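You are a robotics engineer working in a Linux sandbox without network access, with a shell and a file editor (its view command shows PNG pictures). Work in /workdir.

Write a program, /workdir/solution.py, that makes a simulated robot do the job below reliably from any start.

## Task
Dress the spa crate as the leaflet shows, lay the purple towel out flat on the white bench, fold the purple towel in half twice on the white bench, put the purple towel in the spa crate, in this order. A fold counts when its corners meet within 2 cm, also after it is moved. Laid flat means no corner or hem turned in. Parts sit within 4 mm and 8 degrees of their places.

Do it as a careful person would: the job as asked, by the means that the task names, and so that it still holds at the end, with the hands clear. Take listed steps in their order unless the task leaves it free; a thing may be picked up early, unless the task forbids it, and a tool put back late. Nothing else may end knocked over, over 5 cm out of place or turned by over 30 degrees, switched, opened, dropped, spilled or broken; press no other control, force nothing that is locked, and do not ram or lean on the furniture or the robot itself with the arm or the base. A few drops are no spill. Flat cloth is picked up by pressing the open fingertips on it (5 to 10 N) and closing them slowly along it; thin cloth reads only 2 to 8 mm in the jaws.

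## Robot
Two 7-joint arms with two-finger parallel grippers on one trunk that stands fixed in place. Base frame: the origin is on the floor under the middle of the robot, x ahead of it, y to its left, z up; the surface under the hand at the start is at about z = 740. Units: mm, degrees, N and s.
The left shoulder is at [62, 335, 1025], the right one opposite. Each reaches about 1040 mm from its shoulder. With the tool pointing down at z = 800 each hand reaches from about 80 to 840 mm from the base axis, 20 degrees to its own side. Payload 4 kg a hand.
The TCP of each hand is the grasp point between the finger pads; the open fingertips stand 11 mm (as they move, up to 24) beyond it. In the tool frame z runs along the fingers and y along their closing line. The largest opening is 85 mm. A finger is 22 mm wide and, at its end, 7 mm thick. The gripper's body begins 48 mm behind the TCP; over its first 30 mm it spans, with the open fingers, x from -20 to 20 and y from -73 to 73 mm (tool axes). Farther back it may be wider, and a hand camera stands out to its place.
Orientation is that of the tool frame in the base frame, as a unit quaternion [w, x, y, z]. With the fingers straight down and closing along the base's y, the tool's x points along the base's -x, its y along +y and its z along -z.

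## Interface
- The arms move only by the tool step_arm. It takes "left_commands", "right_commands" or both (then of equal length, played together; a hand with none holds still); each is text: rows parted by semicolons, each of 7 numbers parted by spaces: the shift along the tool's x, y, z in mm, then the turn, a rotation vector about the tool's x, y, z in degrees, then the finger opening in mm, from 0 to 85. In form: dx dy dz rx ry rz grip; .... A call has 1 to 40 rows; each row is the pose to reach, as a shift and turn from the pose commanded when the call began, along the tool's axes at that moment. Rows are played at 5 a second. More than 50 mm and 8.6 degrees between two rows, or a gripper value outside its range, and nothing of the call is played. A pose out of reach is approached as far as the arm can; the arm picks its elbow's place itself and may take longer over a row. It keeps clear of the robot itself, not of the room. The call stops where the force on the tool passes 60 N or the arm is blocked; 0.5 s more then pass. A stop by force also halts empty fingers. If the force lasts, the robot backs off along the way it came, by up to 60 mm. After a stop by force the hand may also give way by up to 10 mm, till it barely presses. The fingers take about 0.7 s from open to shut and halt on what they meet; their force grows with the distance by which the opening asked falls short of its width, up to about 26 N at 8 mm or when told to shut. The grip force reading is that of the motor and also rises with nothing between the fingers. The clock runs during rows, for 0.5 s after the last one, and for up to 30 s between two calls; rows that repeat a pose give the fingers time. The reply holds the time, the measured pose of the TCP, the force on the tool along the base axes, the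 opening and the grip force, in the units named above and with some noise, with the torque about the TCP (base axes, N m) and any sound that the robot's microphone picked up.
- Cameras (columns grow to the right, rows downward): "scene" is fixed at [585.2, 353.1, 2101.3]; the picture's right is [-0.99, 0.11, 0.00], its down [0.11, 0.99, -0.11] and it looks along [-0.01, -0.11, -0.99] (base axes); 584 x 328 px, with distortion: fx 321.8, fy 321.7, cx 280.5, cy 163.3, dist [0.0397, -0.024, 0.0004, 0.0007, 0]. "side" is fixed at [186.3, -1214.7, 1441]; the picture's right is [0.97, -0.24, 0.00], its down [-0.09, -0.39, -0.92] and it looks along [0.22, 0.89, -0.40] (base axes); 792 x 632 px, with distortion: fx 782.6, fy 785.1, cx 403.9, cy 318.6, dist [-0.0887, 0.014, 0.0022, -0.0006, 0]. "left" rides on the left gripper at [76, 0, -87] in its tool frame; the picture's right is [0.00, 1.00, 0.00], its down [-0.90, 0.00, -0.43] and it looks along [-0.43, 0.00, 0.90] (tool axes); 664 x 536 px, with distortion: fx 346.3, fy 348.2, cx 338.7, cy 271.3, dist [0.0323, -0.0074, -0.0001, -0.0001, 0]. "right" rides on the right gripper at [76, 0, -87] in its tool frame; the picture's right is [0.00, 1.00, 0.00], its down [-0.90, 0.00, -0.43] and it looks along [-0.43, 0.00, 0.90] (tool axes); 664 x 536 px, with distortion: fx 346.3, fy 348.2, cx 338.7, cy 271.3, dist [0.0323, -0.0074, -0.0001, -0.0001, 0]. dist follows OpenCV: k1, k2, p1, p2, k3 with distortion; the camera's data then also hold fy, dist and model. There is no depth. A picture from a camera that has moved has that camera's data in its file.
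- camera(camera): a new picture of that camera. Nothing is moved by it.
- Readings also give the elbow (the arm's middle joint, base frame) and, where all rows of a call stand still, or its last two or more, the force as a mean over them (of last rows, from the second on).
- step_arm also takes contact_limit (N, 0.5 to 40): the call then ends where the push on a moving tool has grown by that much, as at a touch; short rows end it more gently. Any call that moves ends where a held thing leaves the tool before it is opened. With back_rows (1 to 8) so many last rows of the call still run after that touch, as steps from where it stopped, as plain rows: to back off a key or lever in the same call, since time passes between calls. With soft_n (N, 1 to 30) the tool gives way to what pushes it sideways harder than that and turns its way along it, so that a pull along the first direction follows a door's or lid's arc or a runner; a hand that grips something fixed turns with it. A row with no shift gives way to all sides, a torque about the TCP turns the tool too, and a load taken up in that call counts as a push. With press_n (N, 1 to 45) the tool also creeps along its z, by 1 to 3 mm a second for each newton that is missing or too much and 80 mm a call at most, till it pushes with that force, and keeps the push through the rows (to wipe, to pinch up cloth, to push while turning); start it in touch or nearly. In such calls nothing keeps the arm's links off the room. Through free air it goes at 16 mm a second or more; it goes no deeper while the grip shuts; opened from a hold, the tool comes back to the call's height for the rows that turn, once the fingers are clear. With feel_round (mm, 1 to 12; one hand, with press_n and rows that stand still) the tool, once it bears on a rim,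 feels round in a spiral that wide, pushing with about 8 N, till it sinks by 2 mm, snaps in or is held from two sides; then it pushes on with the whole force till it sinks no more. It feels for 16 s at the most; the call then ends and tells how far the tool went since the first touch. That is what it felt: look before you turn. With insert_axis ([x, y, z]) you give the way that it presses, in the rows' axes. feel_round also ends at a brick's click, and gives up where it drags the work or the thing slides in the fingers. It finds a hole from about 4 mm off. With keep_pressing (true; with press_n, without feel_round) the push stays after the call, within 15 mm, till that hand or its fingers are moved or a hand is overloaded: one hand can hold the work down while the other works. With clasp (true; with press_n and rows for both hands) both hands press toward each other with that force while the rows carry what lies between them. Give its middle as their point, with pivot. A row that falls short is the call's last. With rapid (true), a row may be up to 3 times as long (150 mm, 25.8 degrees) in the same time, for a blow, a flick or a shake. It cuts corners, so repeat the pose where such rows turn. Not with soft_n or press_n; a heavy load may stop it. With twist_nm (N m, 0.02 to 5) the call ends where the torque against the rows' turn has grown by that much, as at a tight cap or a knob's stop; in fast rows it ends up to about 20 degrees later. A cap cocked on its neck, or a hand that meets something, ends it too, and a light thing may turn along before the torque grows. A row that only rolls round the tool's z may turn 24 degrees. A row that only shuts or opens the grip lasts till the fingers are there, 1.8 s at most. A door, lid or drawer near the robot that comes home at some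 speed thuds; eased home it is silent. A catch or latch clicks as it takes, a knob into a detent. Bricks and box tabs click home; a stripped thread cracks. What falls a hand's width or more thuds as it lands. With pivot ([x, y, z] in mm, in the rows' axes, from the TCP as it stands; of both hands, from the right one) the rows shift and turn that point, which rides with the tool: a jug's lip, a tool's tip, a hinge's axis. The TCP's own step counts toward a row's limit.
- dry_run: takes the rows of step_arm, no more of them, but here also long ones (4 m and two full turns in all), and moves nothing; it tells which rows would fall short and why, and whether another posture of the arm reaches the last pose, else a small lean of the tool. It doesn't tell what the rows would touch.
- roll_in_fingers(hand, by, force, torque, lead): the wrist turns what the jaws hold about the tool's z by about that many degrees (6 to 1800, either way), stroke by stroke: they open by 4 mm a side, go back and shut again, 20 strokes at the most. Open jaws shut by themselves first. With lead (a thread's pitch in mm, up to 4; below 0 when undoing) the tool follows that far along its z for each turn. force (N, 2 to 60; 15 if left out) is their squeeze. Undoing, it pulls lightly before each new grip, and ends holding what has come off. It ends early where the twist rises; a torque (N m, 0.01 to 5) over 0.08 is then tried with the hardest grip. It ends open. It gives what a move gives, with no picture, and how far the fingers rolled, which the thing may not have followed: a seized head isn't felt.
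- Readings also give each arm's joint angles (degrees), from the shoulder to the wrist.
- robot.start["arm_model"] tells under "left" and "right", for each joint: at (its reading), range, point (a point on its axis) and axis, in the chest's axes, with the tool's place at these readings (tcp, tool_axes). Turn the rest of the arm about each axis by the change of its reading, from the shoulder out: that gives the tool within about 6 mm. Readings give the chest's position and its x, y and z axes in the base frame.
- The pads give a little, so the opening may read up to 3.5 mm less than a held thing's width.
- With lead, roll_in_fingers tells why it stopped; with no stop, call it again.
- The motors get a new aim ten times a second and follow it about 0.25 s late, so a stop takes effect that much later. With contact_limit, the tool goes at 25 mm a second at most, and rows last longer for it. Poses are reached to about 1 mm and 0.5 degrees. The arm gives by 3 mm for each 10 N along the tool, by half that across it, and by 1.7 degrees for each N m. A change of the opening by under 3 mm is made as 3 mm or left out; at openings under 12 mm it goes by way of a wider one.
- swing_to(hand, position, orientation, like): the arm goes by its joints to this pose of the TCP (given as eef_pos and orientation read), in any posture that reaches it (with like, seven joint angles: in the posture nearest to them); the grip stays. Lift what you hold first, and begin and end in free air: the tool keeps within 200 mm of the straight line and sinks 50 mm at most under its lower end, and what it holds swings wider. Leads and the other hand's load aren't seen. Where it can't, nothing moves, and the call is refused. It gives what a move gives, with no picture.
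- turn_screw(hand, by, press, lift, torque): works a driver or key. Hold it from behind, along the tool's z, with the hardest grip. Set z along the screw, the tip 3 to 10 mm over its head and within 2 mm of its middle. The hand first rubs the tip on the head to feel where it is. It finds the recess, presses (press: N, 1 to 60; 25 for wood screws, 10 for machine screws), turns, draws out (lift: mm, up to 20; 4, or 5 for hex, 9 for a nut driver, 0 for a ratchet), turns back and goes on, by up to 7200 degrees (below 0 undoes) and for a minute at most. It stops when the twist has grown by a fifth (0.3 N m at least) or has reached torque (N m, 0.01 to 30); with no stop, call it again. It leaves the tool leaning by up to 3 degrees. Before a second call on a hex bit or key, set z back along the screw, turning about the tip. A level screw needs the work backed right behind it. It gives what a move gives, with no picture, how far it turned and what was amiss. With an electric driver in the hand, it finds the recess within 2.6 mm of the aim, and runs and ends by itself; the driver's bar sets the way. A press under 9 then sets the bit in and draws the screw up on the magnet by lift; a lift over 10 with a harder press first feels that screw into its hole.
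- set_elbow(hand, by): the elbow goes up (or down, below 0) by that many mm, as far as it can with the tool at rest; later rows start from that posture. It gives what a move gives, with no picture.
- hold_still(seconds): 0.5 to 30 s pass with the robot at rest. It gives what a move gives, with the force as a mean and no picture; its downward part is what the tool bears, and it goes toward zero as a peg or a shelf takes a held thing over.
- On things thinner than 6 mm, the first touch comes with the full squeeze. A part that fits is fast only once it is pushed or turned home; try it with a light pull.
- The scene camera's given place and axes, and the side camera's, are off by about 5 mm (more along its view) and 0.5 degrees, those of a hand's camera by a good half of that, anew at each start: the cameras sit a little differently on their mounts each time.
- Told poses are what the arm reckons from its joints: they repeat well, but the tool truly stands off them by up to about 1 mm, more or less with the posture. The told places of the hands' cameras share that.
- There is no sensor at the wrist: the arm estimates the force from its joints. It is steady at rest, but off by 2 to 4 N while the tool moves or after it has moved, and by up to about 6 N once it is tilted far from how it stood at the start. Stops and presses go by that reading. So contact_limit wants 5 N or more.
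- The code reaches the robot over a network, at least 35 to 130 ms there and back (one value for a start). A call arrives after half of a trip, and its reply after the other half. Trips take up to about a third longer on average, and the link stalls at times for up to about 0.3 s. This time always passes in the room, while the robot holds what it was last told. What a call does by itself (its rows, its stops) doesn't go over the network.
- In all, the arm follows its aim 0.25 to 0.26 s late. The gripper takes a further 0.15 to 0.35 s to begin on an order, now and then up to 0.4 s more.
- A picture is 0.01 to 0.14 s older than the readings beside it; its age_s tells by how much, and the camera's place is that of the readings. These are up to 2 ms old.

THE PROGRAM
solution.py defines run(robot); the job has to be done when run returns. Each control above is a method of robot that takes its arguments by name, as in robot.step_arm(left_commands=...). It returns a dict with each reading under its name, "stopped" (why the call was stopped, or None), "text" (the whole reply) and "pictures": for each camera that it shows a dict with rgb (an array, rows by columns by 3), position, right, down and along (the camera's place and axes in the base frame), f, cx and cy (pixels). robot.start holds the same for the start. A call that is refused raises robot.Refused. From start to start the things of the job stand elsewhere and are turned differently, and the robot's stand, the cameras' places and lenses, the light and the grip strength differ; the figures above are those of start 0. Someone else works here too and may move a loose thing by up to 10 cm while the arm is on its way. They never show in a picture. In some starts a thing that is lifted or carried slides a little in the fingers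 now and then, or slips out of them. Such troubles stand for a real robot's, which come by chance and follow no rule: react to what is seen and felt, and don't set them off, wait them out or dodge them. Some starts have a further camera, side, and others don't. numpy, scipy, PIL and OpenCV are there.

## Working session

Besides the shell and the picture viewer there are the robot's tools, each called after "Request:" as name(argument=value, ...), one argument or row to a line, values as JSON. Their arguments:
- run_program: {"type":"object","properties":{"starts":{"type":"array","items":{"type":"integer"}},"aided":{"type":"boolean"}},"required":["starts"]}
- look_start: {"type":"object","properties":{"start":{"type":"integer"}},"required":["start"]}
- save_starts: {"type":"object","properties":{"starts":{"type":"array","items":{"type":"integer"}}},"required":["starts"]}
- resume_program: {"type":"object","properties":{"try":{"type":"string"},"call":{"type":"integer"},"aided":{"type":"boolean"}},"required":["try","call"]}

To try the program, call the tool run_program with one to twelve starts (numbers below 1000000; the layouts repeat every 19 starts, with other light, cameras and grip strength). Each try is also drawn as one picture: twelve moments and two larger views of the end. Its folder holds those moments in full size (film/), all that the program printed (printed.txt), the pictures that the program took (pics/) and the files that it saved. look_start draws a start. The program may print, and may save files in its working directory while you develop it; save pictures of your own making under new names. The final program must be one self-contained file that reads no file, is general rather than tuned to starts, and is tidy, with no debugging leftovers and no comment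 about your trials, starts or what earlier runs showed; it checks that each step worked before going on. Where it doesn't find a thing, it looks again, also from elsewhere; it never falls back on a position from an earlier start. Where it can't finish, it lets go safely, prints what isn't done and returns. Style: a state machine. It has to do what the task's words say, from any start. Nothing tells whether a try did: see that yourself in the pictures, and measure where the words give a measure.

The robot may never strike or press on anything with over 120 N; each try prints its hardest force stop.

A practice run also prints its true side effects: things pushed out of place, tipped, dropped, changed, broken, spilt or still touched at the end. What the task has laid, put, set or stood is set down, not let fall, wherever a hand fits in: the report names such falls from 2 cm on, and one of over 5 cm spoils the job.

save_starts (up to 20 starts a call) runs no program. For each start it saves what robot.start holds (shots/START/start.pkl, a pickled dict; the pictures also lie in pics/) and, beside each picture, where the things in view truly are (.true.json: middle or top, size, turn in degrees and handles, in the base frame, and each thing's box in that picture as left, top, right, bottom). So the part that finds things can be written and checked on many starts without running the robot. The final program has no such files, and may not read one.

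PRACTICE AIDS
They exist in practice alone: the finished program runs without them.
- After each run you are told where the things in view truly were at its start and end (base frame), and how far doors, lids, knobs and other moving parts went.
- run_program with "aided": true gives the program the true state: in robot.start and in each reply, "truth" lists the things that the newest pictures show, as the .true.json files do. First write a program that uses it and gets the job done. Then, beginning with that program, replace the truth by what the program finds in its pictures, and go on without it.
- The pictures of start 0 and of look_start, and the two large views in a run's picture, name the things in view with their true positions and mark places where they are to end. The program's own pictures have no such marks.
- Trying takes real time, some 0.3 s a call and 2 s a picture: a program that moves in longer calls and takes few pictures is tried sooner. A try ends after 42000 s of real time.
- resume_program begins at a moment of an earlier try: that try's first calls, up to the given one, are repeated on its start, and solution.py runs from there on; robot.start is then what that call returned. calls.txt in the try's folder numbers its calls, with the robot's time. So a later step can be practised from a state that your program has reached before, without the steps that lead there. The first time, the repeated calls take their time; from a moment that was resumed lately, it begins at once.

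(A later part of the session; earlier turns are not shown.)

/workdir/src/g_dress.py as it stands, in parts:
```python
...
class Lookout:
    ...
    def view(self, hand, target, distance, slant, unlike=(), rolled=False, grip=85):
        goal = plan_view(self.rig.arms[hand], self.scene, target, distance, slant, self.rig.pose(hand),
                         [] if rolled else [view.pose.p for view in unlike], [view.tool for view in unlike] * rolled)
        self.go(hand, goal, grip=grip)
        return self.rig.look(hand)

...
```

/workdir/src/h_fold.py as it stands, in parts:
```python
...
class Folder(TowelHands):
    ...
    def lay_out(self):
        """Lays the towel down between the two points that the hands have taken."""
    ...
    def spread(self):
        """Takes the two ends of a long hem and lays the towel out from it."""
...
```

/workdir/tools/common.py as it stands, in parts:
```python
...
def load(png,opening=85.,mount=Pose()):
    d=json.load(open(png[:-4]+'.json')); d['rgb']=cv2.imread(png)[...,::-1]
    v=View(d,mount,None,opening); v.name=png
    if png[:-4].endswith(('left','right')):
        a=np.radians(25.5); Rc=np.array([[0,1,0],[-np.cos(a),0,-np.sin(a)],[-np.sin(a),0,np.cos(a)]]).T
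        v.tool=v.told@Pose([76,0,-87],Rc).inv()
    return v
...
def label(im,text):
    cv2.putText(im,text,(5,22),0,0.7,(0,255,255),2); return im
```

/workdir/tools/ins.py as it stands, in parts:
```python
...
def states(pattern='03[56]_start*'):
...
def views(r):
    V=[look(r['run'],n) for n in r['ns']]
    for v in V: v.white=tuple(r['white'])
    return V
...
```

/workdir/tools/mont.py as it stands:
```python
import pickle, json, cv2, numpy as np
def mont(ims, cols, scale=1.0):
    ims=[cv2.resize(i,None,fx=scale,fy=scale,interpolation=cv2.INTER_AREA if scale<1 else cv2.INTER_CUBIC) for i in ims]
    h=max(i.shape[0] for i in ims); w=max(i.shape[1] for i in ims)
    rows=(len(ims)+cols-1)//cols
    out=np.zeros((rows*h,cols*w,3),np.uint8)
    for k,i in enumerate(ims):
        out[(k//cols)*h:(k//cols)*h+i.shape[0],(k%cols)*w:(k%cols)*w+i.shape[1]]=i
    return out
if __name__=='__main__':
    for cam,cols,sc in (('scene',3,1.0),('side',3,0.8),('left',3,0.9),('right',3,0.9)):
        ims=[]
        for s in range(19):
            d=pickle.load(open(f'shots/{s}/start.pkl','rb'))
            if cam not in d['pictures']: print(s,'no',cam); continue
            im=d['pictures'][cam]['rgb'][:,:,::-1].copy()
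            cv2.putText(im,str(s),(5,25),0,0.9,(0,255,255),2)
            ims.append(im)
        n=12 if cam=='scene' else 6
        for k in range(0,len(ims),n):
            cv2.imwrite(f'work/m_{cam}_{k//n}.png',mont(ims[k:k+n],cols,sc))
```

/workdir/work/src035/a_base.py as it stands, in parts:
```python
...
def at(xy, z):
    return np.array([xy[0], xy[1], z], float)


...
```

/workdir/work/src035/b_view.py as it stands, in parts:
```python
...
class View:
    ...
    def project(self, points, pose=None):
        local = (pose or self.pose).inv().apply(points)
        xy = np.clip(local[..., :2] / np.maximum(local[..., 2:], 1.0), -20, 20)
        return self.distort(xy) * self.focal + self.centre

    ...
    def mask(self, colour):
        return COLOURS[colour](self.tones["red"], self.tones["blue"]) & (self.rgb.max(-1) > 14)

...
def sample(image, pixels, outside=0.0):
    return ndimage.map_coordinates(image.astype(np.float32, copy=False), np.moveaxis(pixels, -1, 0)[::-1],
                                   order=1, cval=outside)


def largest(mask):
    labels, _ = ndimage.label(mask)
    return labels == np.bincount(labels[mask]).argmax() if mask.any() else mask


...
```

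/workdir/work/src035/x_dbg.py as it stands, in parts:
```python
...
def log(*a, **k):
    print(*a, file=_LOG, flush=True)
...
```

View /workdir/work/a.png

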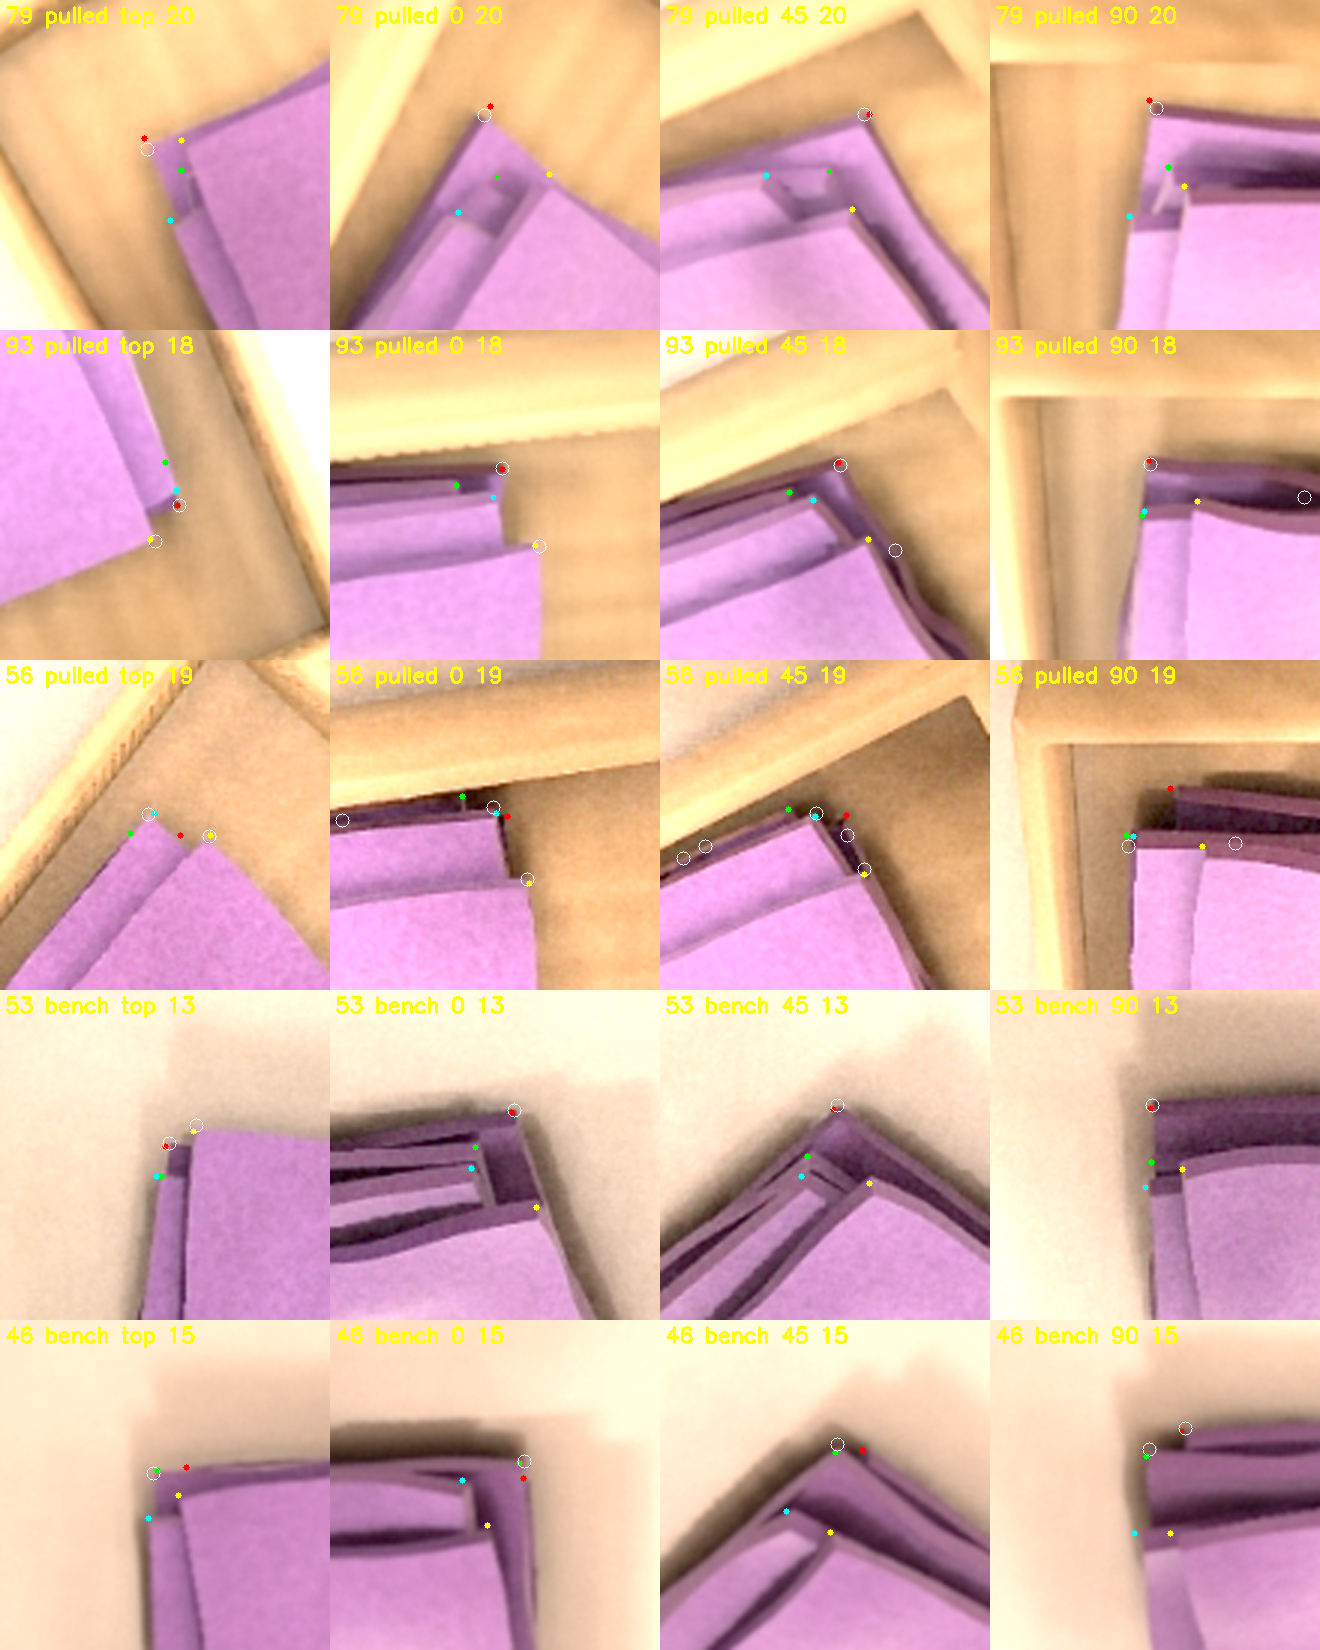

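```bash
cd /workdir && cat > tools/i8.py <<'EOF'
exec(open('/workdir/tools/ins.py').read())
def strip_corner(view, near, outs, z):
    steps = np.arange(-85.0, 55)
    pixels = view.project(at(near, z) + steps[:, None, None] * outs[0] + steps[:, None] * outs[1])
    light = sample(np.log(view.rgb.sum(-1) + 12.0), pixels)
    cloth = largest(ndimage.binary_opening(sample(view.mask("purple") & ~view.hidden, pixels) > 0.5))
    slope = np.hypot(ndimage.gaussian_filter(light, (1, 1.6), (1, 0)), ndimage.gaussian_filter(light, (1.6, 1), (0, 1)))
    thr=max(0.03, 4 * np.median(slope[cloth]))
    top = largest(ndimage.binary_opening(cloth & (slope < thr), np.ones((5, 5))))
    # steps across the strip only
    cross = np.abs(ndimage.gaussian_filter(light, (0.8, 1.0), (0, 1)))
    edge = np.array([np.flatnonzero(c).max() if c.any() else -1 for c in top.T])
    outer = np.array([np.flatnonzero(c).max() if c.any() else -1 for c in cloth.T])
    return light, cloth, top, edge, outer, cross, thr
S=states(); out=[]
for i,r in enumerate(S):
    if r['word'] not in ('bench','pulled') or r['proud'] is None or len(r['ns'])<4 or r['gap']>30: continue
    V=views(r); z0=740+r['floor']; o=r['k'][3]; L=lambda p:(p-o)@r['outs'].T
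    G=[v for v,w in zip(V[1:],r['ways']) if w in (0,45,90)]
    out.append((i,r,[strip_corner(v,r['top'],r['outs'],z0+17) for v in (V[0],G[0],G[2])]))
pickle.dump(out,open('/workdir/work/strip.pkl','wb'))
ims=[]
for i,r,R in out[-44:]:
    light,cloth,top,edge,outer,cross,thr=R[2]
    im=np.clip((light-light[top].mean())*200+190,0,255).astype(np.uint8); im=cv2.cvtColor(im,cv2.COLOR_GRAY2BGR); im[~cloth]=(200,230,255)
    im=cv2.resize(im[65:115,35:105],None,fx=3,fy=3,interpolation=cv2.INTER_LINEAR)
    q=(r['k'][2]-r['top'])@r['outs'].T; cv2.circle(im,(int((q[1]+50.5)*3),int((q[0]+20.5)*3)),3,(255,255,0),-1); cv2.circle(im,(151,61),2,(0,0,255),-1)
    ims.append(label(im,'%d %.0f'%(i,r['gap'])))
cv2.imwrite('/workdir/work/a.png',mont(ims,7,1.0))
EOF
python3 tools/i8.py
```

```text
(no output)
```

View /workdir/work/a.png

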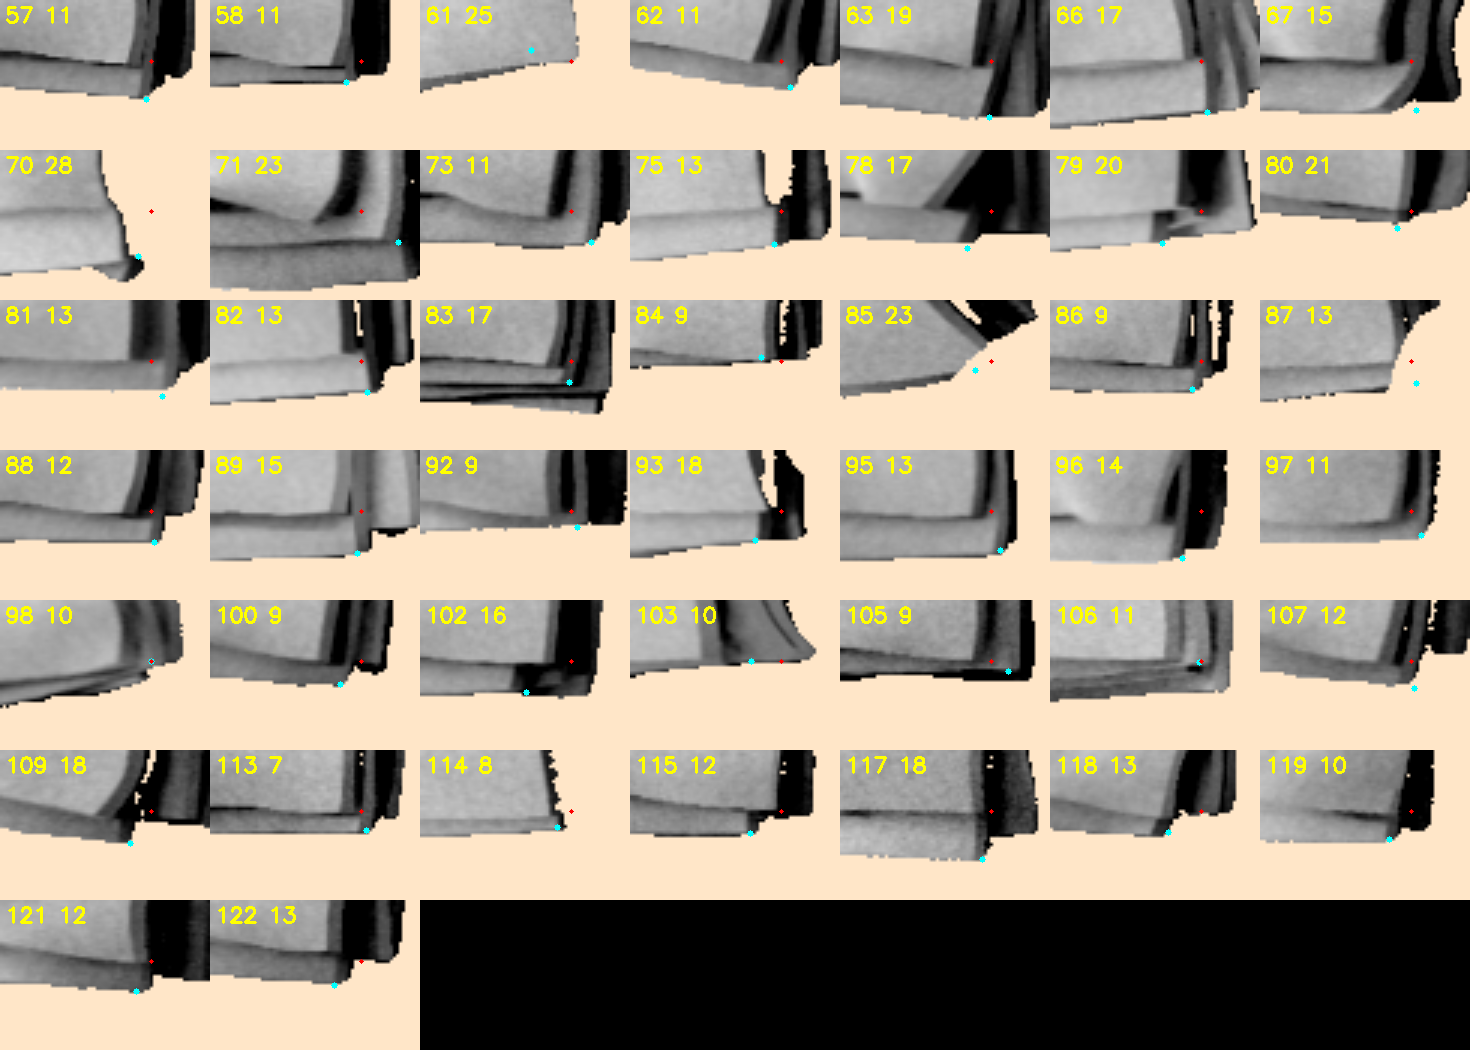

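```bash
cd /workdir && cat > tools/i9.py <<'EOF'
exec(open('/workdir/tools/common.py').read())
out=pickle.load(open('/workdir/work/strip.pkl','rb')); E=[]
for i,r,R in out:
    light,cloth,top,edge,outer,cross,thr=R[2]
    cols=np.arange(55,97); rows=139-cloth[::-1,cols].argmax(0)-3
    rows=np.minimum(rows,np.maximum.accumulate(rows))
    shade=np.where(cloth[:,cols].any(0)&(rows>rows[:8].min()-9),light[rows,cols],0)
    drop=np.flatnonzero(shade[3:]<shade[:-3]-0.14)
    q=(r['k']-r['top'])@r['outs'].T
    if not len(drop): print(i,'none',q[2].round()); continue
    k=drop[0]; e=np.array([rows[k]+3-85,cols[k]+3+2-85]); E.append(e-q[2])
    if e[1]<-3 or q[2][1]<-5: print('%3d %s %2.0f est %+3d,%+3d L3 %+3.0f,%+3.0f z%2.0f  L2 %+3.0f,%+3.0f L1 %+3.0f,%+3.0f %s'%(i,r['word'][0],r['gap'],*e,*q[2],r['k'][2][2]-740-r['floor'],*q[1],*q[0],'!!!' if abs(e[1]-q[2][1])>3.5 else ''))
print(np.median(E,0),np.percentile(np.abs(E),80,axis=0))
EOF
python3 tools/i9.py
```

```text
0 none [11.  7.]
  6 p 17 est  +3,-18 L3  +0, +0 z10  L2  -9, +5 L1 -14, +7 !!!
  8 b 18 est +12,-10 L3 +14,-10 z15  L2  +6, +3 L1  +9, +7 
 11 p 22 est +12,-17 L3 +12,-17 z14  L2  +7, +0 L1  +5, +2 
 12 b 16 est +16, -4 L3 +15, -1 z17  L2 +17, +3 L1 +15, +4 
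 17 b 15 est  +8, +1 L3 +10, -6 z14  L2  +2, -5 L1  -1, +4 !!!
 19 p 14 est  +9,-11 L3  +8,-11 z14  L2  +5,-12 L1  +6, -6 
 23 b  9 est  +1, -2 L3  +1, -6 z14  L2  +0, -9 L1  -2, -1 !!!
 25 p 22 est  +2, +2 L3  +2, -6 z10  L2  +2,-10 L1 -14, +6 !!!
 27 b 13 est +12, -9 L3 +12,-11 z15  L2  +8,-12 L1 +11, -4 
 29 p 16 est  +8,-14 L3  +7,-15 z11  L2  -4,-12 L1  -2, -2 
 33 p 17 est +15,-24 L3 +10, -2 z14  L2  -1,+11 L1 +13, +5 !!!
 35 b 22 est +24,-21 L3 +22, -9 z15  L2 +23, -3 L1 +21, +4 !!!
 38 p 22 est +14,-12 L3 +14,-17 z11  L2  +9, -6 L1  +1, +1 !!!
 39 b 27 est  +5, -7 L3  +7,-13 z13  L2  -7,+11 L1 -10, +7 !!!
 41 b 20 est +18, -4 L3 +18, -2 z21  L2  +7,+14 L1  +5,+11 
 43 b  9 est  +3,-15 L3  +2, -3 z14  L2  +4, -4 L1  -3, +2 !!!
 45 p  5 est  +3, -9 L3  -2, +0 z15  L2  +0, +1 L1  -2, -1 !!!
 46 b 15 est  +7,-11 L3  +9, -5 z20  L2  +7, +6 L1  +0, +7 !!!
 47 b 29 est +32,-21 L3 +33, -9 z28  L2 +22, +7 L1 +26, +8 !!!
 51 p 14 est +15,-25 L3 +10, -5 z16  L2 +12, +3 L1  +4, +7 !!!
 53 b 13 est  +7,-13 L3  +8,-13 z17  L2  +7,-13 L1  +7, -6 
 58 b 11 est  +7, -3 L3  +7, -5 z14  L2  +6,-12 L1  +4, -4 
 61 p 25 est  +0, +4 L3  -4,-13 z 3  L2  -4,-26 L1 -21,-13 !!!
 67 b 15 est +17, -8 L3 +16, +2 z25  L2 +10, -8 L1 +13, +2 !!!
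 70 p 28 est +19,-13 L3 +15, -4 z19  L2 +14,-17 L1 +24,-16 !!!
71 none [10. 12.]
 78 b 17 est +10, -8 L3 +12, -8 z18  L2  +8, +2 L1 +10, +9 
 79 p 20 est +10,-15 L3 +11,-13 z16  L2  +3, -4 L1  +7, +7 
 83 b 17 est +14,-25 L3  +7, -1 z18  L2  +9, +5 L1 +18, -1 !!!
 84 b  9 est  +0, -3 L3  -1, -7 z14  L2  -1, +0 L1  -5, +1 !!!
 85 p 23 est  +8,-20 L3  +3, -5 z 9  L2  +1, +2 L1 -17, +5 !!!
 93 p 18 est +10, -6 L3 +10, -9 z14  L2 +10,-16 L1  +9, -5 
 96 b 14 est +16, -8 L3 +16, -6 z19  L2 +11,-11 L1 +14, -5 
 98 p 10 est +11,-20 L3  +0, -0 z14  L2  +5, -9 L1  -1, -5 !!!
100 b  9 est  +7, -2 L3  +8, -7 z15  L2  +1, -0 L1  +5, -4 !!!
102 b 16 est +10,-18 L3 +10,-15 z19  L2  +9, -8 L1 +13, -4 
103 p 10 est  +2,-24 L3  -0,-10 z21  L2  -2, -0 L1  -3, -2 !!!
105 b  9 est  +5, -7 L3  +3, +6 z15  L2  +0, -3 L1  +7, +0 !!!
109 b 18 est +10, -8 L3 +11, -7 z16  L2  +2, +9 L1  +5, +9 
114 p  8 est  +7,-11 L3  +5, -5 z14  L2  +6, -7 L1  +5, -5 !!!
115 b 12 est  +8, -9 L3  +7,-10 z15  L2  +1,-11 L1  +1, -2 
118 b 13 est  +8,-14 L3  +7,-11 z21  L2  -1, -1 L1  -1, -3 
119 b 10 est +10, -6 L3  +9, -7 z16  L2  +3,-11 L1  +6, -8 
121 b 12 est +10, +0 L3 +10, -5 z14  L2  +2, -2 L1  +7, +5 !!!
122 b 13 est  +7, -6 L3  +8, -9 z14  L2  -0, -0 L1  -2, -4 
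[0.38 0.59] [2.35 9.09]
```

```bash
cd /workdir && cat > tools/i9.py <<'EOF'
exec(open('/workdir/tools/common.py').read())
out=pickle.load(open('/workdir/work/strip.pkl','rb')); E=[]
for i,r,R in out:
    light,cloth,top,edge,outer,cross,thr=R[2]
    strip=ndimage.binary_erosion(cloth)&~ndimage.binary_dilation(top,iterations=2); strip[:88]=False
    shade=np.where(strip,ndimage.gaussian_filter(light,0.7),0).max(0)[60:97]; width=strip.sum(0)[60:97]
    q=(r['k']-r['top'])@r['outs'].T
    drop=np.flatnonzero(shade[3:]<shade[:-3]-0.14); drop=drop[width[drop]>=3]
    if not len(drop):
        if q[2][1]<-5: print('%3d'%i,'none',q[2].round())
        continue
    k=drop[0]; e=np.array([np.flatnonzero(strip[:,60+k]).max()+1.5-85,60+k+3+2-85]); E.append(e-q[2])
    if e[1]<-3 or q[2][1]<-5: print('%3d %s %2.0f est %+3d,%+3d w%2d L3 %+3.0f,%+3.0f z%2.0f  L2 %+3.0f,%+3.0f L1 %+3.0f,%+3.0f %s'%(i,r['word'][0],r['gap'],*e,width[k],*q[2],r['k'][2][2]-740-r['floor'],*q[1],*q[0],'!!!' if abs(e[1]-q[2][1])>3.5 else ''))
print(np.median(E,0),np.percentile(np.abs(E),80,axis=0))
EOF
python3 tools/i9.py
```

```text
  8 b 18 est +12, -7 w 9 L3 +14,-10 z15  L2  +6, +3 L1  +9, +7 
 11 p 22 est +12,-15 w 4 L3 +12,-17 z14  L2  +7, +0 L1  +5, +2 
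 16 p 21 est +19, -4 w16 L3 +14, -5 z14  L2 +18, -8 L1  +9, -8 
 17 b 15 est  +8, +0 w 5 L3 +10, -6 z14  L2  +2, -5 L1  -1, +4 !!!
 19 p 14 est  +9,-11 w 6 L3  +8,-11 z14  L2  +5,-12 L1  +6, -6 
 23 none [ 1. -6.]
 25 none [ 2. -6.]
 27 b 13 est +12, -8 w 9 L3 +12,-11 z15  L2  +8,-12 L1 +11, -4 
 29 p 16 est  +8,-11 w 5 L3  +7,-15 z11  L2  -4,-12 L1  -2, -2 !!!
 35 b 22 est +24, -8 w21 L3 +22, -9 z15  L2 +23, -3 L1 +21, +4 
 38 p 22 est +14,-12 w11 L3 +14,-17 z11  L2  +9, -6 L1  +1, +1 !!!
 39 none [  7. -13.]
 46 b 15 est  +7, -8 w 4 L3  +9, -5 z20  L2  +7, +6 L1  +0, +7 
 47 b 29 est +30,-14 w27 L3 +33, -9 z28  L2 +22, +7 L1 +26, +8 !!!
 51 p 14 est +13, -3 w10 L3 +10, -5 z16  L2 +12, +3 L1  +4, +7 
 53 b 13 est  +7,-14 w 4 L3  +8,-13 z17  L2  +7,-13 L1  +7, -6 
 56 p 19 est +14, -4 w11 L3 +13, -4 z15  L2 +15,-11 L1  +6, -3 
 58 b 11 est  +7, -2 w 4 L3  +7, -5 z14  L2  +6,-12 L1  +4, -4 
 61 none [ -4. -13.]
 70 p 28 est +22, -8 w19 L3 +15, -4 z19  L2 +14,-17 L1 +24,-16 !!!
 78 b 17 est +10, -7 w 7 L3 +12, -8 z18  L2  +8, +2 L1 +10, +9 
 79 p 20 est +10,-15 w 7 L3 +11,-13 z16  L2  +3, -4 L1  +7, +7 
 84 none [-1. -7.]
 85 none [ 3. -5.]
 87 p 13 est +10, -5 w 7 L3  +7, +2 z13  L2  +6, +1 L1 +11, -5 !!!
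 93 p 18 est +10, -6 w 7 L3 +10, -9 z14  L2 +10,-16 L1  +9, -5 
 96 b 14 est  +8, -6 w 5 L3 +16, -6 z19  L2 +11,-11 L1 +14, -5 
 98 p 10 est +11,-15 w 8 L3  +0, -0 z14  L2  +5, -9 L1  -1, -5 !!!
100 b  9 est  +7, -2 w 4 L3  +8, -7 z15  L2  +1, -0 L1  +5, -4 !!!
102 b 16 est +10,-18 w 7 L3 +10,-15 z19  L2  +9, -8 L1 +13, -4 
103 none [ -0. -10.]
109 b 18 est +10, -8 w 7 L3 +11, -7 z16  L2  +2, +9 L1  +5, +9 
115 b 12 est  +8, -9 w 5 L3  +7,-10 z15  L2  +1,-11 L1  +1, -2 
118 b 13 est  +8,-14 w 5 L3  +7,-11 z21  L2  -1, -1 L1  -1, -3 
119 b 10 est +10, -6 w 7 L3  +9, -7 z16  L2  +3,-11 L1  +6, -8 
121 b 12 est +10, +1 w 7 L3 +10, -5 z14  L2  +2, -2 L1  +7, +5 !!!
122 b 13 est  +7, -6 w 4 L3  +8, -9 z14  L2  -0, -0 L1  -2, -4 
[0.68 1.24] [2.25 3.89]
```

```bash
cd /workdir && grep -h -B4 "LOST at.*in spread.*in pinch" keep/036_start4{44,48,49,51}/log.txt | grep -v "LOST\|^--\|^spread" | cut -c1-200 | head -32; echo; grep -n -B4 "line 1968" keep/036_start442/log.txt | cut -c1-260 | head -24; grep -n -A4 "STATE laid max 22 -42" keep/036_start450/log.txt | cut -c1-160
```

```text
    #206 step_arm  ['out of reach'] [] ('r', [253.7, 306.7, 914.1], [-0.1, -0.6, -0.3], 48.0)
    #208 swing_to right
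    #209 step_arm  ['out of reach'] [] ('r', [254.8, 311.2, 911.5], [0.1, -0.6, 0.2], 48.0)
  pinch #209 ['l [561. 546.] c0@41 lean 0/0 m-6', 'r [236. 363.] c3@42 lean 5/0 m-11'] [48.4, 48.0]
    #218 step_arm  ['out of reach'] [] ('r', [258.4, 303.8, 913.4], [0.4, -1.3, -0.6], 48.0)
    #220 swing_to right
    #221 step_arm  ['out of reach'] [] ('r', [255.3, 304.8, 913.6], [-0.8, 0.7, -0.4], 48.0)
  pinch #221 ['l [560. 546.] c0@42 lean 0/0 m-6', 'r [235. 363.] c3@42 lean 5/0 m-11'] [48.4, 48.0]
    #413 step_arm  ['out of reach'] [] ('r', [254.4, 265.3, 926.3], [0.0, -0.3, 0.6], 48.0)
    #415 swing_to right
    #416 step_arm  ['out of reach'] [] ('r', [253.2, 263.9, 923.9], [-0.7, -0.2, -1.0], 48.0)
  pinch #416 ['l [541. 541.] c1@42 lean 0/0 m-5', 'r [218. 364.] c2@46 lean 0/0 m-25'] [48.0, 48.0]
    #426 step_arm  ['out of reach'] [] ('r', [253.1, 267.1, 927.2], [-1.6, 0.6, 0.5], 48.0)
    #428 swing_to right
    #429 step_arm  ['out of reach'] [] ('r', [253.7, 266.1, 925.4], [-0.3, 0.2, -0.8], 48.0)
  pinch #429 ['l [542. 541.] c1@42 lean 0/0 m-5', 'r [216. 363.] c2@46 lean 0/0 m-24'] [48.0, 48.0]
    #103 step_arm  ['out of reach'] [] ('r', [252.8, 327.1, 912.0], [1.6, -1.8, 0.6], 47.5)
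    #105 swing_to right
    #106 step_arm  ['out of reach'] [] ('r', [253.9, 324.5, 912.1], [-0.2, -0.6, 0.0], 47.5)
  pinch #106 ['l [509. 546.] c2@44 lean 0/0 m-5', 'r [227. 372.] c1@45 lean 5/0 m-19'] [48.0, 47.5]
    #115 step_arm  ['out of reach'] [] ('r', [256.3, 323.9, 915.7], [1.3, -1.9, 0.4], 47.5)
    #117 swing_to right
    #118 step_arm  ['out of reach', 'leant'] ['the right wrist leant on something, up to 10 N'] ('r', [256.5, 323.8, 915.4], [1.5, -1.8, -0.8], 47.5)
  pinch #118 ['l [510. 546.] c2@43 lean 0/0 m-5', 'r [230. 369.] c1@42 lean 5/0 m-17'] [48.0, 47.5]
    #63 step_arm  ['out of reach'] [] ('r', [286.0, 300.8, 911.0], [-0.2, -3.1, 0.0], 48.0)
    #65 swing_to right
    #66 step_arm  ['out of reach'] [] ('r', [289.9, 302.8, 912.6], [0.4, -1.1, -0.4], 48.0)
  pinch #66 ['l [491. 573.] c2@44 lean 0/0 m-4', 'r [260. 346.] c1@42 lean 5/0 m-9'] [48.4, 48.0]
    #74 step_arm  ['out of reach'] [] ('r', [290.2, 297.6, 916.1], [0.8, -2.1, -0.4], 48.0)
    #76 swing_to right
    #77 step_arm  ['out of reach'] [] ('r', [288.7, 298.5, 915.7], [-0.2, -0.1, -1.3], 48.0)
  pinch #77 ['l [491. 573.] c2@43 lean 0/0 m-4', 'r [261. 346.] c1@42 lean 5/0 m-8'] [48.4, 48.0]

105-    lowest #307 [533. 435. 911.] err [-0. -5.  0.]
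106-lay_out #310 t=718 real=1882  
107-  lay at [319. 514.] 0
108-    #311 step_arm  ['out of reach'] [] ('l', [611.1, 664.0, 1115.6], [1.3, -0.2, 0.3], 2.9) ('r', [624.6, 291.0, 1028.4], [-0.7, 0.7, 1.0], 2.4)
109:  LOST at ['line 2109, in lay_out', 'line 1999, in lay', 'line 1968, in carry'] [2.9, 2.4]
--
119-    lowest #348 [554. 399. 905.] err [ 0.  8. -3.]
120-lay_out #351 t=821 real=2189  
121-  lay at [319. 514.] 0
122-    #352 step_arm  ['out of reach'] [] ('l', [619.0, 680.7, 1095.0], [0.4, -1.5, -0.2], 4.4) ('r', [628.9, 285.3, 1026.6], [-0.1, 0.7, 1.4], 5.3)
123:  LOST at ['line 2109, in lay_out', 'line 1999, in lay', 'line 1968, in carry'] [4.4, 5.3]
--
134-    lowest #389 [521. 433. 882.] err [-2. -4.  6.]
135-lay_out #392 t=923 real=2458  
136-  lay at [305. 507.] 0
137-    #393 step_arm  ['out of reach'] [] ('l', [610.3, 691.3, 1088.1], [-0.5, -0.4, -0.8], 3.3) ('r', [617.9, 266.1, 1037.1], [-0.8, 0.4, 0.7], 3.5)
138:  LOST at ['line 2109, in lay_out', 'line 1999, in lay', 'line 1968, in carry'] [3.3, 3.5]
--
148-    lowest #420 [541. 407. 905.] err [ -5. -11.  17.]
149-lay_out #423 t=1001 real=2640  
150-  lay at [347. 521.] -7
151-    #424 step_arm  ['out of reach'] [] ('l', [643.8, 627.8, 1123.4], [-0.7, -0.4, -0.1], 3.5) ('r', [615.1, 281.0, 1025.6], [-0.6, 0.6, 1.5], 2.9)
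152:  LOST at ['line 2109, in lay_out', 'line 1999, in lay', 'line 1968, in carry'] [3.5, 2.9]
--
52:  STATE laid max 22 -42,-34,3 -39,-32,9 -26,-42,13 -40,-26,16
53-check_stowed #174 t=413 real=1053  
54-  see #180 a0.254 box [152. 210.] PACK 22  +1,-1 -12,+8 +7,-3 z [ 8. 14. 19. 24.]
55-fetch #180 t=419 real=1060  
56-  pinch #185 ['l [418.  88.] c2@102 lean 0/0 m-10'] [10.8]
```

```bash
cd /workdir && sed -n '60,104p' keep/036_start442/log.txt | cut -c1-170; for r in 034 035 036; do echo $r $(cat keep/${r}_start*/log.txt | grep -c "^spread") $(cat keep/${r}_start*/log.txt | grep -c "LOST at.*in spread.*in pinch") $(cat keep/${r}_start*/log.txt | grep -c "^lay_out") $(cat keep/${r}_start*/log.txt | grep -c "LOST at.*in lay_out.*carry'\]"); done
```

```text
    layers #176 f2 try0 TRUE +0,+5 +11,-1 +2,-3 max 12 z [ 5 11 18 24] undererr +3,-6 toperr -1,+1 proud +9,+5 true +9,+8
  STATE bench max 12 0,0,5 0,5,11 11,-1,18 2,-3,24
  GATE bench True true 12.1 est [np.float64(11.8), np.float64(13.4)] proud [8.9 4.9] h 26.1
  see #186 a0.270 box [147. 223.] PACK 12  +5,+0 -0,+11 -3,+2 z [ 5. 11. 18. 24.]
stow #186 t=414 real=944  
  pinch #193 ['l [553. 575.] c1@64 lean 0/22 m-5'] [11.7]
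    crate [196] err [-0.2  0.3] share 47/62
  release #197 [('l', array([504.,  40., 761.]), 10.8, array([-2.,  2.,  4.]))]
square_up #199 t=453 real=1133  
    layers #203 f2 try0 TRUE -5,+14 +4,+7 -9,+5 max 15 z [ 8 19 23 38] undererr -7,-3 toperr -0,+0 proud +13,+9 true +13,+10
  STATE laid max 15 -26,-49,3 -30,-34,14 -22,-42,18 -35,-44,33
check_stowed #211 t=478 real=1192  
  see #217 a0.265 box [154. 215.] PACK 15  +8,-2 -5,+6 -3,-8 z [ 8. 14. 19. 28.]
    layers #219 f2 try0 TRUE -2,+8 +6,-5 -8,-3 max 15 z [ 8 14 19 28] undererr -6,-7 toperr -1,-0 proud +14,+9 true +14,+11
  STATE pulled max 15 -27,-37,3 -29,-30,9 -21,-42,14 -34,-41,23
  GATE pulled True true 15.2 est [np.float64(16.2), np.float64(17.2)] proud [13.9  8.7] h 25.3
check_job #225 t=498 real=1209  
  ACCEPTED 15.2
  see #229 a0.262 box [151. 216.] PACK 15  +8,-2 -5,+6 -3,-8 z [ 8. 14. 19. 28.]
fetch #229 t=504 real=1214  
  pinch #234 ['l [517. 129.] c1@143 lean 0/0 m-10'] [15.6]
  release #238 [('l', array([332., 441., 761.]), 15.2, array([ 2.,  1., 11.]))]
  see #244 a0.230 box [182. 184.] doubt inf [] T 350,359,2 340,324,3 355,420,3 352,390,2 open 0.23 top 50
hang #244 t=535 real=1358  
  pinch #249 ['l [430. 380.] c3@81 lean -10/0 m-4'] [4.4]
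catch #251 t=551 real=1405  
    lowest #256 [515. 353. 984.] err [-20.  27. -21.]
lay_out #259 t=584 real=1502  
  lay at [333. 493.] 0
  release #262 [('l', array([331., 700., 749.]), 4.0, array([ 1., -4.,  5.])), ('r', array([339., 293., 747.]), 3.5, array([0., 4., 0.]))]
  see #270 a0.349 box [155. 427.] doubt 2.1 ['c2@12', 'c1@4'] T 443,677,3 447,672,8 272,338,36 280,336,29 open 0.36 top 41
hang #270 t=613 real=1583  
    mismatch #272 0.18
  pinch #275 ['l [286. 367.] c3@31 lean -25/0 m-9'] [3.5]
catch #277 t=632 real=1635  
    lowest #281 [533. 441. 895.] err [ -6. -27.  21.]
lay_out #284 t=645 real=1676  
  lay at [319. 514.] 0
  release #287 [('l', array([320., 737., 750.]), 3.5, array([ 1., -0.,  3.])), ('r', array([319., 290., 744.]), 2.4, array([-1., -0.,  0.]))]
  see #296 a0.590 box [276. 427.] doubt 1.5 ['c1@2', 'c2@8'] T 344,262,3 546,445,7 311,751,22 336,506,2 open 0.59 top 27
spread #296 t=676 real=1755  
  lay at [347. 514.] 0
hang #296 t=676 real=1757  
  pinch #301 ['l [319. 715.] c2@37 lean -25/0 m-51'] [2.9]
catch #303 t=698 real=1806  
034 24 0 19 0
035 85 11 65 0
036 79 12 63 5
```

```bash
cd /workdir && sed -n 1,161p src/f_rig.py
```

```text
# ---------------------------------------------------------------- moving

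PARKS = {"left": Pose((430, 540, 1100), tool_axes(10, 12)), "right": Pose((440, -370, 1100), tool_axes(15, 12))}


class Rig:
    """The robot's controls in terms of poses in the base frame."""

    def __init__(self, robot):
        self.robot = robot
        self.reading = dict(robot.start)
        chest = np.array(robot.start["chest position"], float)
        self.arms = {hand: Arm(robot.start["arm_model"][hand], chest) for hand in HANDS}
        self.grip = {hand: min(85.0, self.opening(hand)) for hand in HANDS}
        self.mount = {hand: Pose() for hand in HANDS}
        self.white, self.fell_short = {}, False

    def pose(self, hand):
        w, x, y, z = self.reading[hand + "_orientation"]
        return Pose(self.reading[hand + "_eef_pos"], Rotation.from_quat([x, y, z, w]).as_matrix())

    def opening(self, hand):
        return self.reading[hand + "_opening"]

    def force(self, hand):
        return np.array(self.reading[hand + "_force"], float)

    def joints(self, hand):
        return np.array(self.reading[hand + "_joint angles"], float)

    def swivel(self, hand):
        angles = np.arange(-120.0, 121.0, 3.0)
        elbows = [self.arms[hand].solve(self.pose(hand), angle)[2] for angle in angles]
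        return angles[np.argmin(norm(np.array(elbows) - self.reading[hand + "_elbow"]))]

    def look(self, camera):
        picture = self.robot.camera(camera=camera)["pictures"][camera]
        rider = (self.mount[camera], self.pose(camera), self.opening(camera)) if camera in HANDS else ()
        view = View(picture, *rider, white=self.white.get(camera))
        self.white[camera] = view.white
        return view

    def note(self, reply):
        self.reading.update(reply)
        return reply["stopped"]

    def play(self, rows, **options):
        """Plays {hand: [(pose, opening), ...]}; gives the reason of a stop, or None."""
        count = max(len(track) for track in rows.values())
        origin = {hand: self.pose(hand) for hand in rows}
        for first in range(0, count, 40):
            commands = {}
            for hand, track in rows.items():
                track = (track + track[-1:] * count)[first:min(count, first + 40)]
                back = origin[hand].inv()
                steps = [(back @ pose, grip) for pose, grip in track]
                commands[hand + "_commands"] = "; ".join(
                    " ".join("%.2f" % v for v in (*step.p, *rotvec(step.R), grip)) for step, grip in steps)
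                origin[hand], self.grip[hand] = track[-1]
            stopped = self.note(self.robot.step_arm(**commands, **options))
            self.fell_short = "out of reach" in self.reading["text"]
            if stopped or self.fell_short:
                return stopped or "out of reach"
        return None

    def track(self, hand, poses, grip=None, step=45.0, swing=8.0, start=None):
        """Rows that lead through the poses, each of at most `step` mm and `swing` degrees."""
        grip = self.grip[hand] if grip is None else grip
        rows, last = [], start or self.pose(hand)
        for pose in poses:
            count = int(np.ceil(max(norm(pose.p - last.p) / step, norm(rotvec(last.R.T @ pose.R)) / swing, 1e-6)))
            rows += [(between(last, pose, k / count), grip) for k in range(1, count + 1)]
            last = pose
        return rows

    def move(self, hand, *poses, grip=None, step=45.0, swing=8.0, rest=0, **options):
        rows = self.track(hand, poses, grip, step, swing)
        return self.play({hand: rows + rows[-1:] * rest}, **options)

    def together(self, paths, step=25.0, **options):
        """Leads the hands through {hand: [pose, ...]}, so that they reach their poses at the same times."""
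        rows, last = {hand: [] for hand in paths}, {hand: self.pose(hand) for hand in paths}
        for leg in zip(*paths.values()):
            count = max(len(self.track(hand, [pose], step=step, start=last[hand])) for hand, pose in zip(paths, leg))
            for hand, pose in zip(paths, leg):
                rows[hand] += [(between(last[hand], pose, k / count), self.grip[hand]) for k in range(1, count + 1)]
                last[hand] = pose
        return self.play(rows, **options)

    def shift(self, hand, by, **options):
        return self.move(hand, self.pose(hand).moved(by), **options)

    def set_grip(self, hand, grip, rows=1, **options):
        """Takes the fingers to an opening, evenly over so many rows."""
        here = self.pose(hand)
        widths = np.linspace(min(85.0, self.opening(hand)), grip, rows + 1)[1:]
        return self.play({hand: [(here, max(0.0, width)) for width in widths]}, **options)

    def sweep(self, hand, start, goal, solids):
        """Poses from start to goal, by the roll and the detour that keep the joints free and the hand clear."""
        arm, axis = self.arms[hand], np.cross(start.R[:, 2], goal.R[:, 2])
        lean = unit(axis) * angle_between(start.R[:, 2], goal.R[:, 2])
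        roll = rotvec((from_rotvec(lean) @ start.R).T @ goal.R)[2]
        middle = (start.p + goal.p) / 2
        outward = unit(at(middle - arm.shoulder, 0))
        inward = (at(arm.shoulder + 520 * outward, middle[2]) - middle) * 0.7
        upright = np.cross(unit(start.R[:, 2] + goal.R[:, 2]), unit(0.4 * outward - UP)) * 57
        options = []
        for whole, bulge, swing in product((roll, roll - 360 * np.sign(roll)), (0 * UP, inward), (0 * UP, upright)):
            count = int(np.ceil(max((norm(goal.p - start.p) + 2 * norm(bulge)) / 45,
                                    (np.hypot(norm(lean), whole) + 2 * norm(swing)) / 8, 1e-6)))
            share = np.linspace(0, 1, count + 1)[:, None]
            arc = np.sin(np.pi * share)
            path = Pose(start.p + share * (goal.p - start.p) + arc * bulge,
                        from_rotvec(arc * swing) @ from_rotvec(share * lean) @ start.R @ from_rotvec(share * whole * UP))
            last = np.unwrap(arm.solve(path)[0][:, 6], period=360)
            last += 360 * np.round((self.joints(hand)[6] - last[0]) / 360)
            ease = np.minimum(arm.ease(path), 160 - np.abs(last))[count // 6:]
            room = clearance(path, self.grip[hand], solids)
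            options.append((min(ease.min(), 14) + 3 * min(room.min(), 15) - 0.15 * count, path))
        path = max(options, key=lambda option: option[0])[1]
        return [path[k] for k in range(1, len(path.p))]

    def route(self, hand, goal, height, solids, grip=None, step=45.0):
        """Rows up to a height, across and down to the goal."""
        here = self.pose(hand)
        start, end = here.at_height(max(here.p[2], height)), goal.at_height(max(goal.p[2], height))
        poses = [start] * int(start.p[2] > here.p[2] + 1) + self.sweep(hand, start, end, solids)
        return self.track(hand, poses + [goal] * int(end.p[2] > goal.p[2] + 1), grip, step + 0.1, 8.1)

    def swing(self, hand, goal):
        """Goes by the joints into the usual posture, elbow up; tells whether it did."""
        x, y, z, w = Rotation.from_matrix(goal.R).as_quat().tolist()
        try:
            return not self.note(self.robot.swing_to(hand=hand, position=goal.p.tolist(), orientation=[w, x, y, z],
                                                     like=self.arms[hand].solve(goal)[0].tolist()))
        except self.robot.Refused:
            return False

    def raise_elbows(self, *hands):
        for hand in hands:
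            if abs(self.swivel(hand)) > 20 and self.pose(hand).p[2] > BENCH_Z + 90:
                self.note(self.robot.set_elbow(hand=hand, by=200))

    def travel(self, goals, height, solids, grip=None, step=45.0):
        """Takes each hand to its goal over everything lower than the height; tells whether they got there."""
        self.raise_elbows(*goals)
        stopped = self.play({hand: self.route(hand, goal, height, solids, grip, step) for hand, goal in goals.items()})
        if self.fell_short:
            for hand, goal in goals.items():
                if not self.is_at(hand, goal):
                    self.move(hand, self.pose(hand).at_height(max(self.pose(hand).p[2], 1020)))
                    self.swing(hand, PARKS[hand])
                    stopped = self.play({hand: self.route(hand, goal, height, solids, grip, step)})
        return (not stopped or self.fell_short) and all(self.is_at(hand, goal) for hand, goal in goals.items())

    def is_at(self, hand, goal):
        miss = goal.inv() @ self.pose(hand)
        return norm(miss.p) < 6 and norm(rotvec(miss.R)) < 3
```

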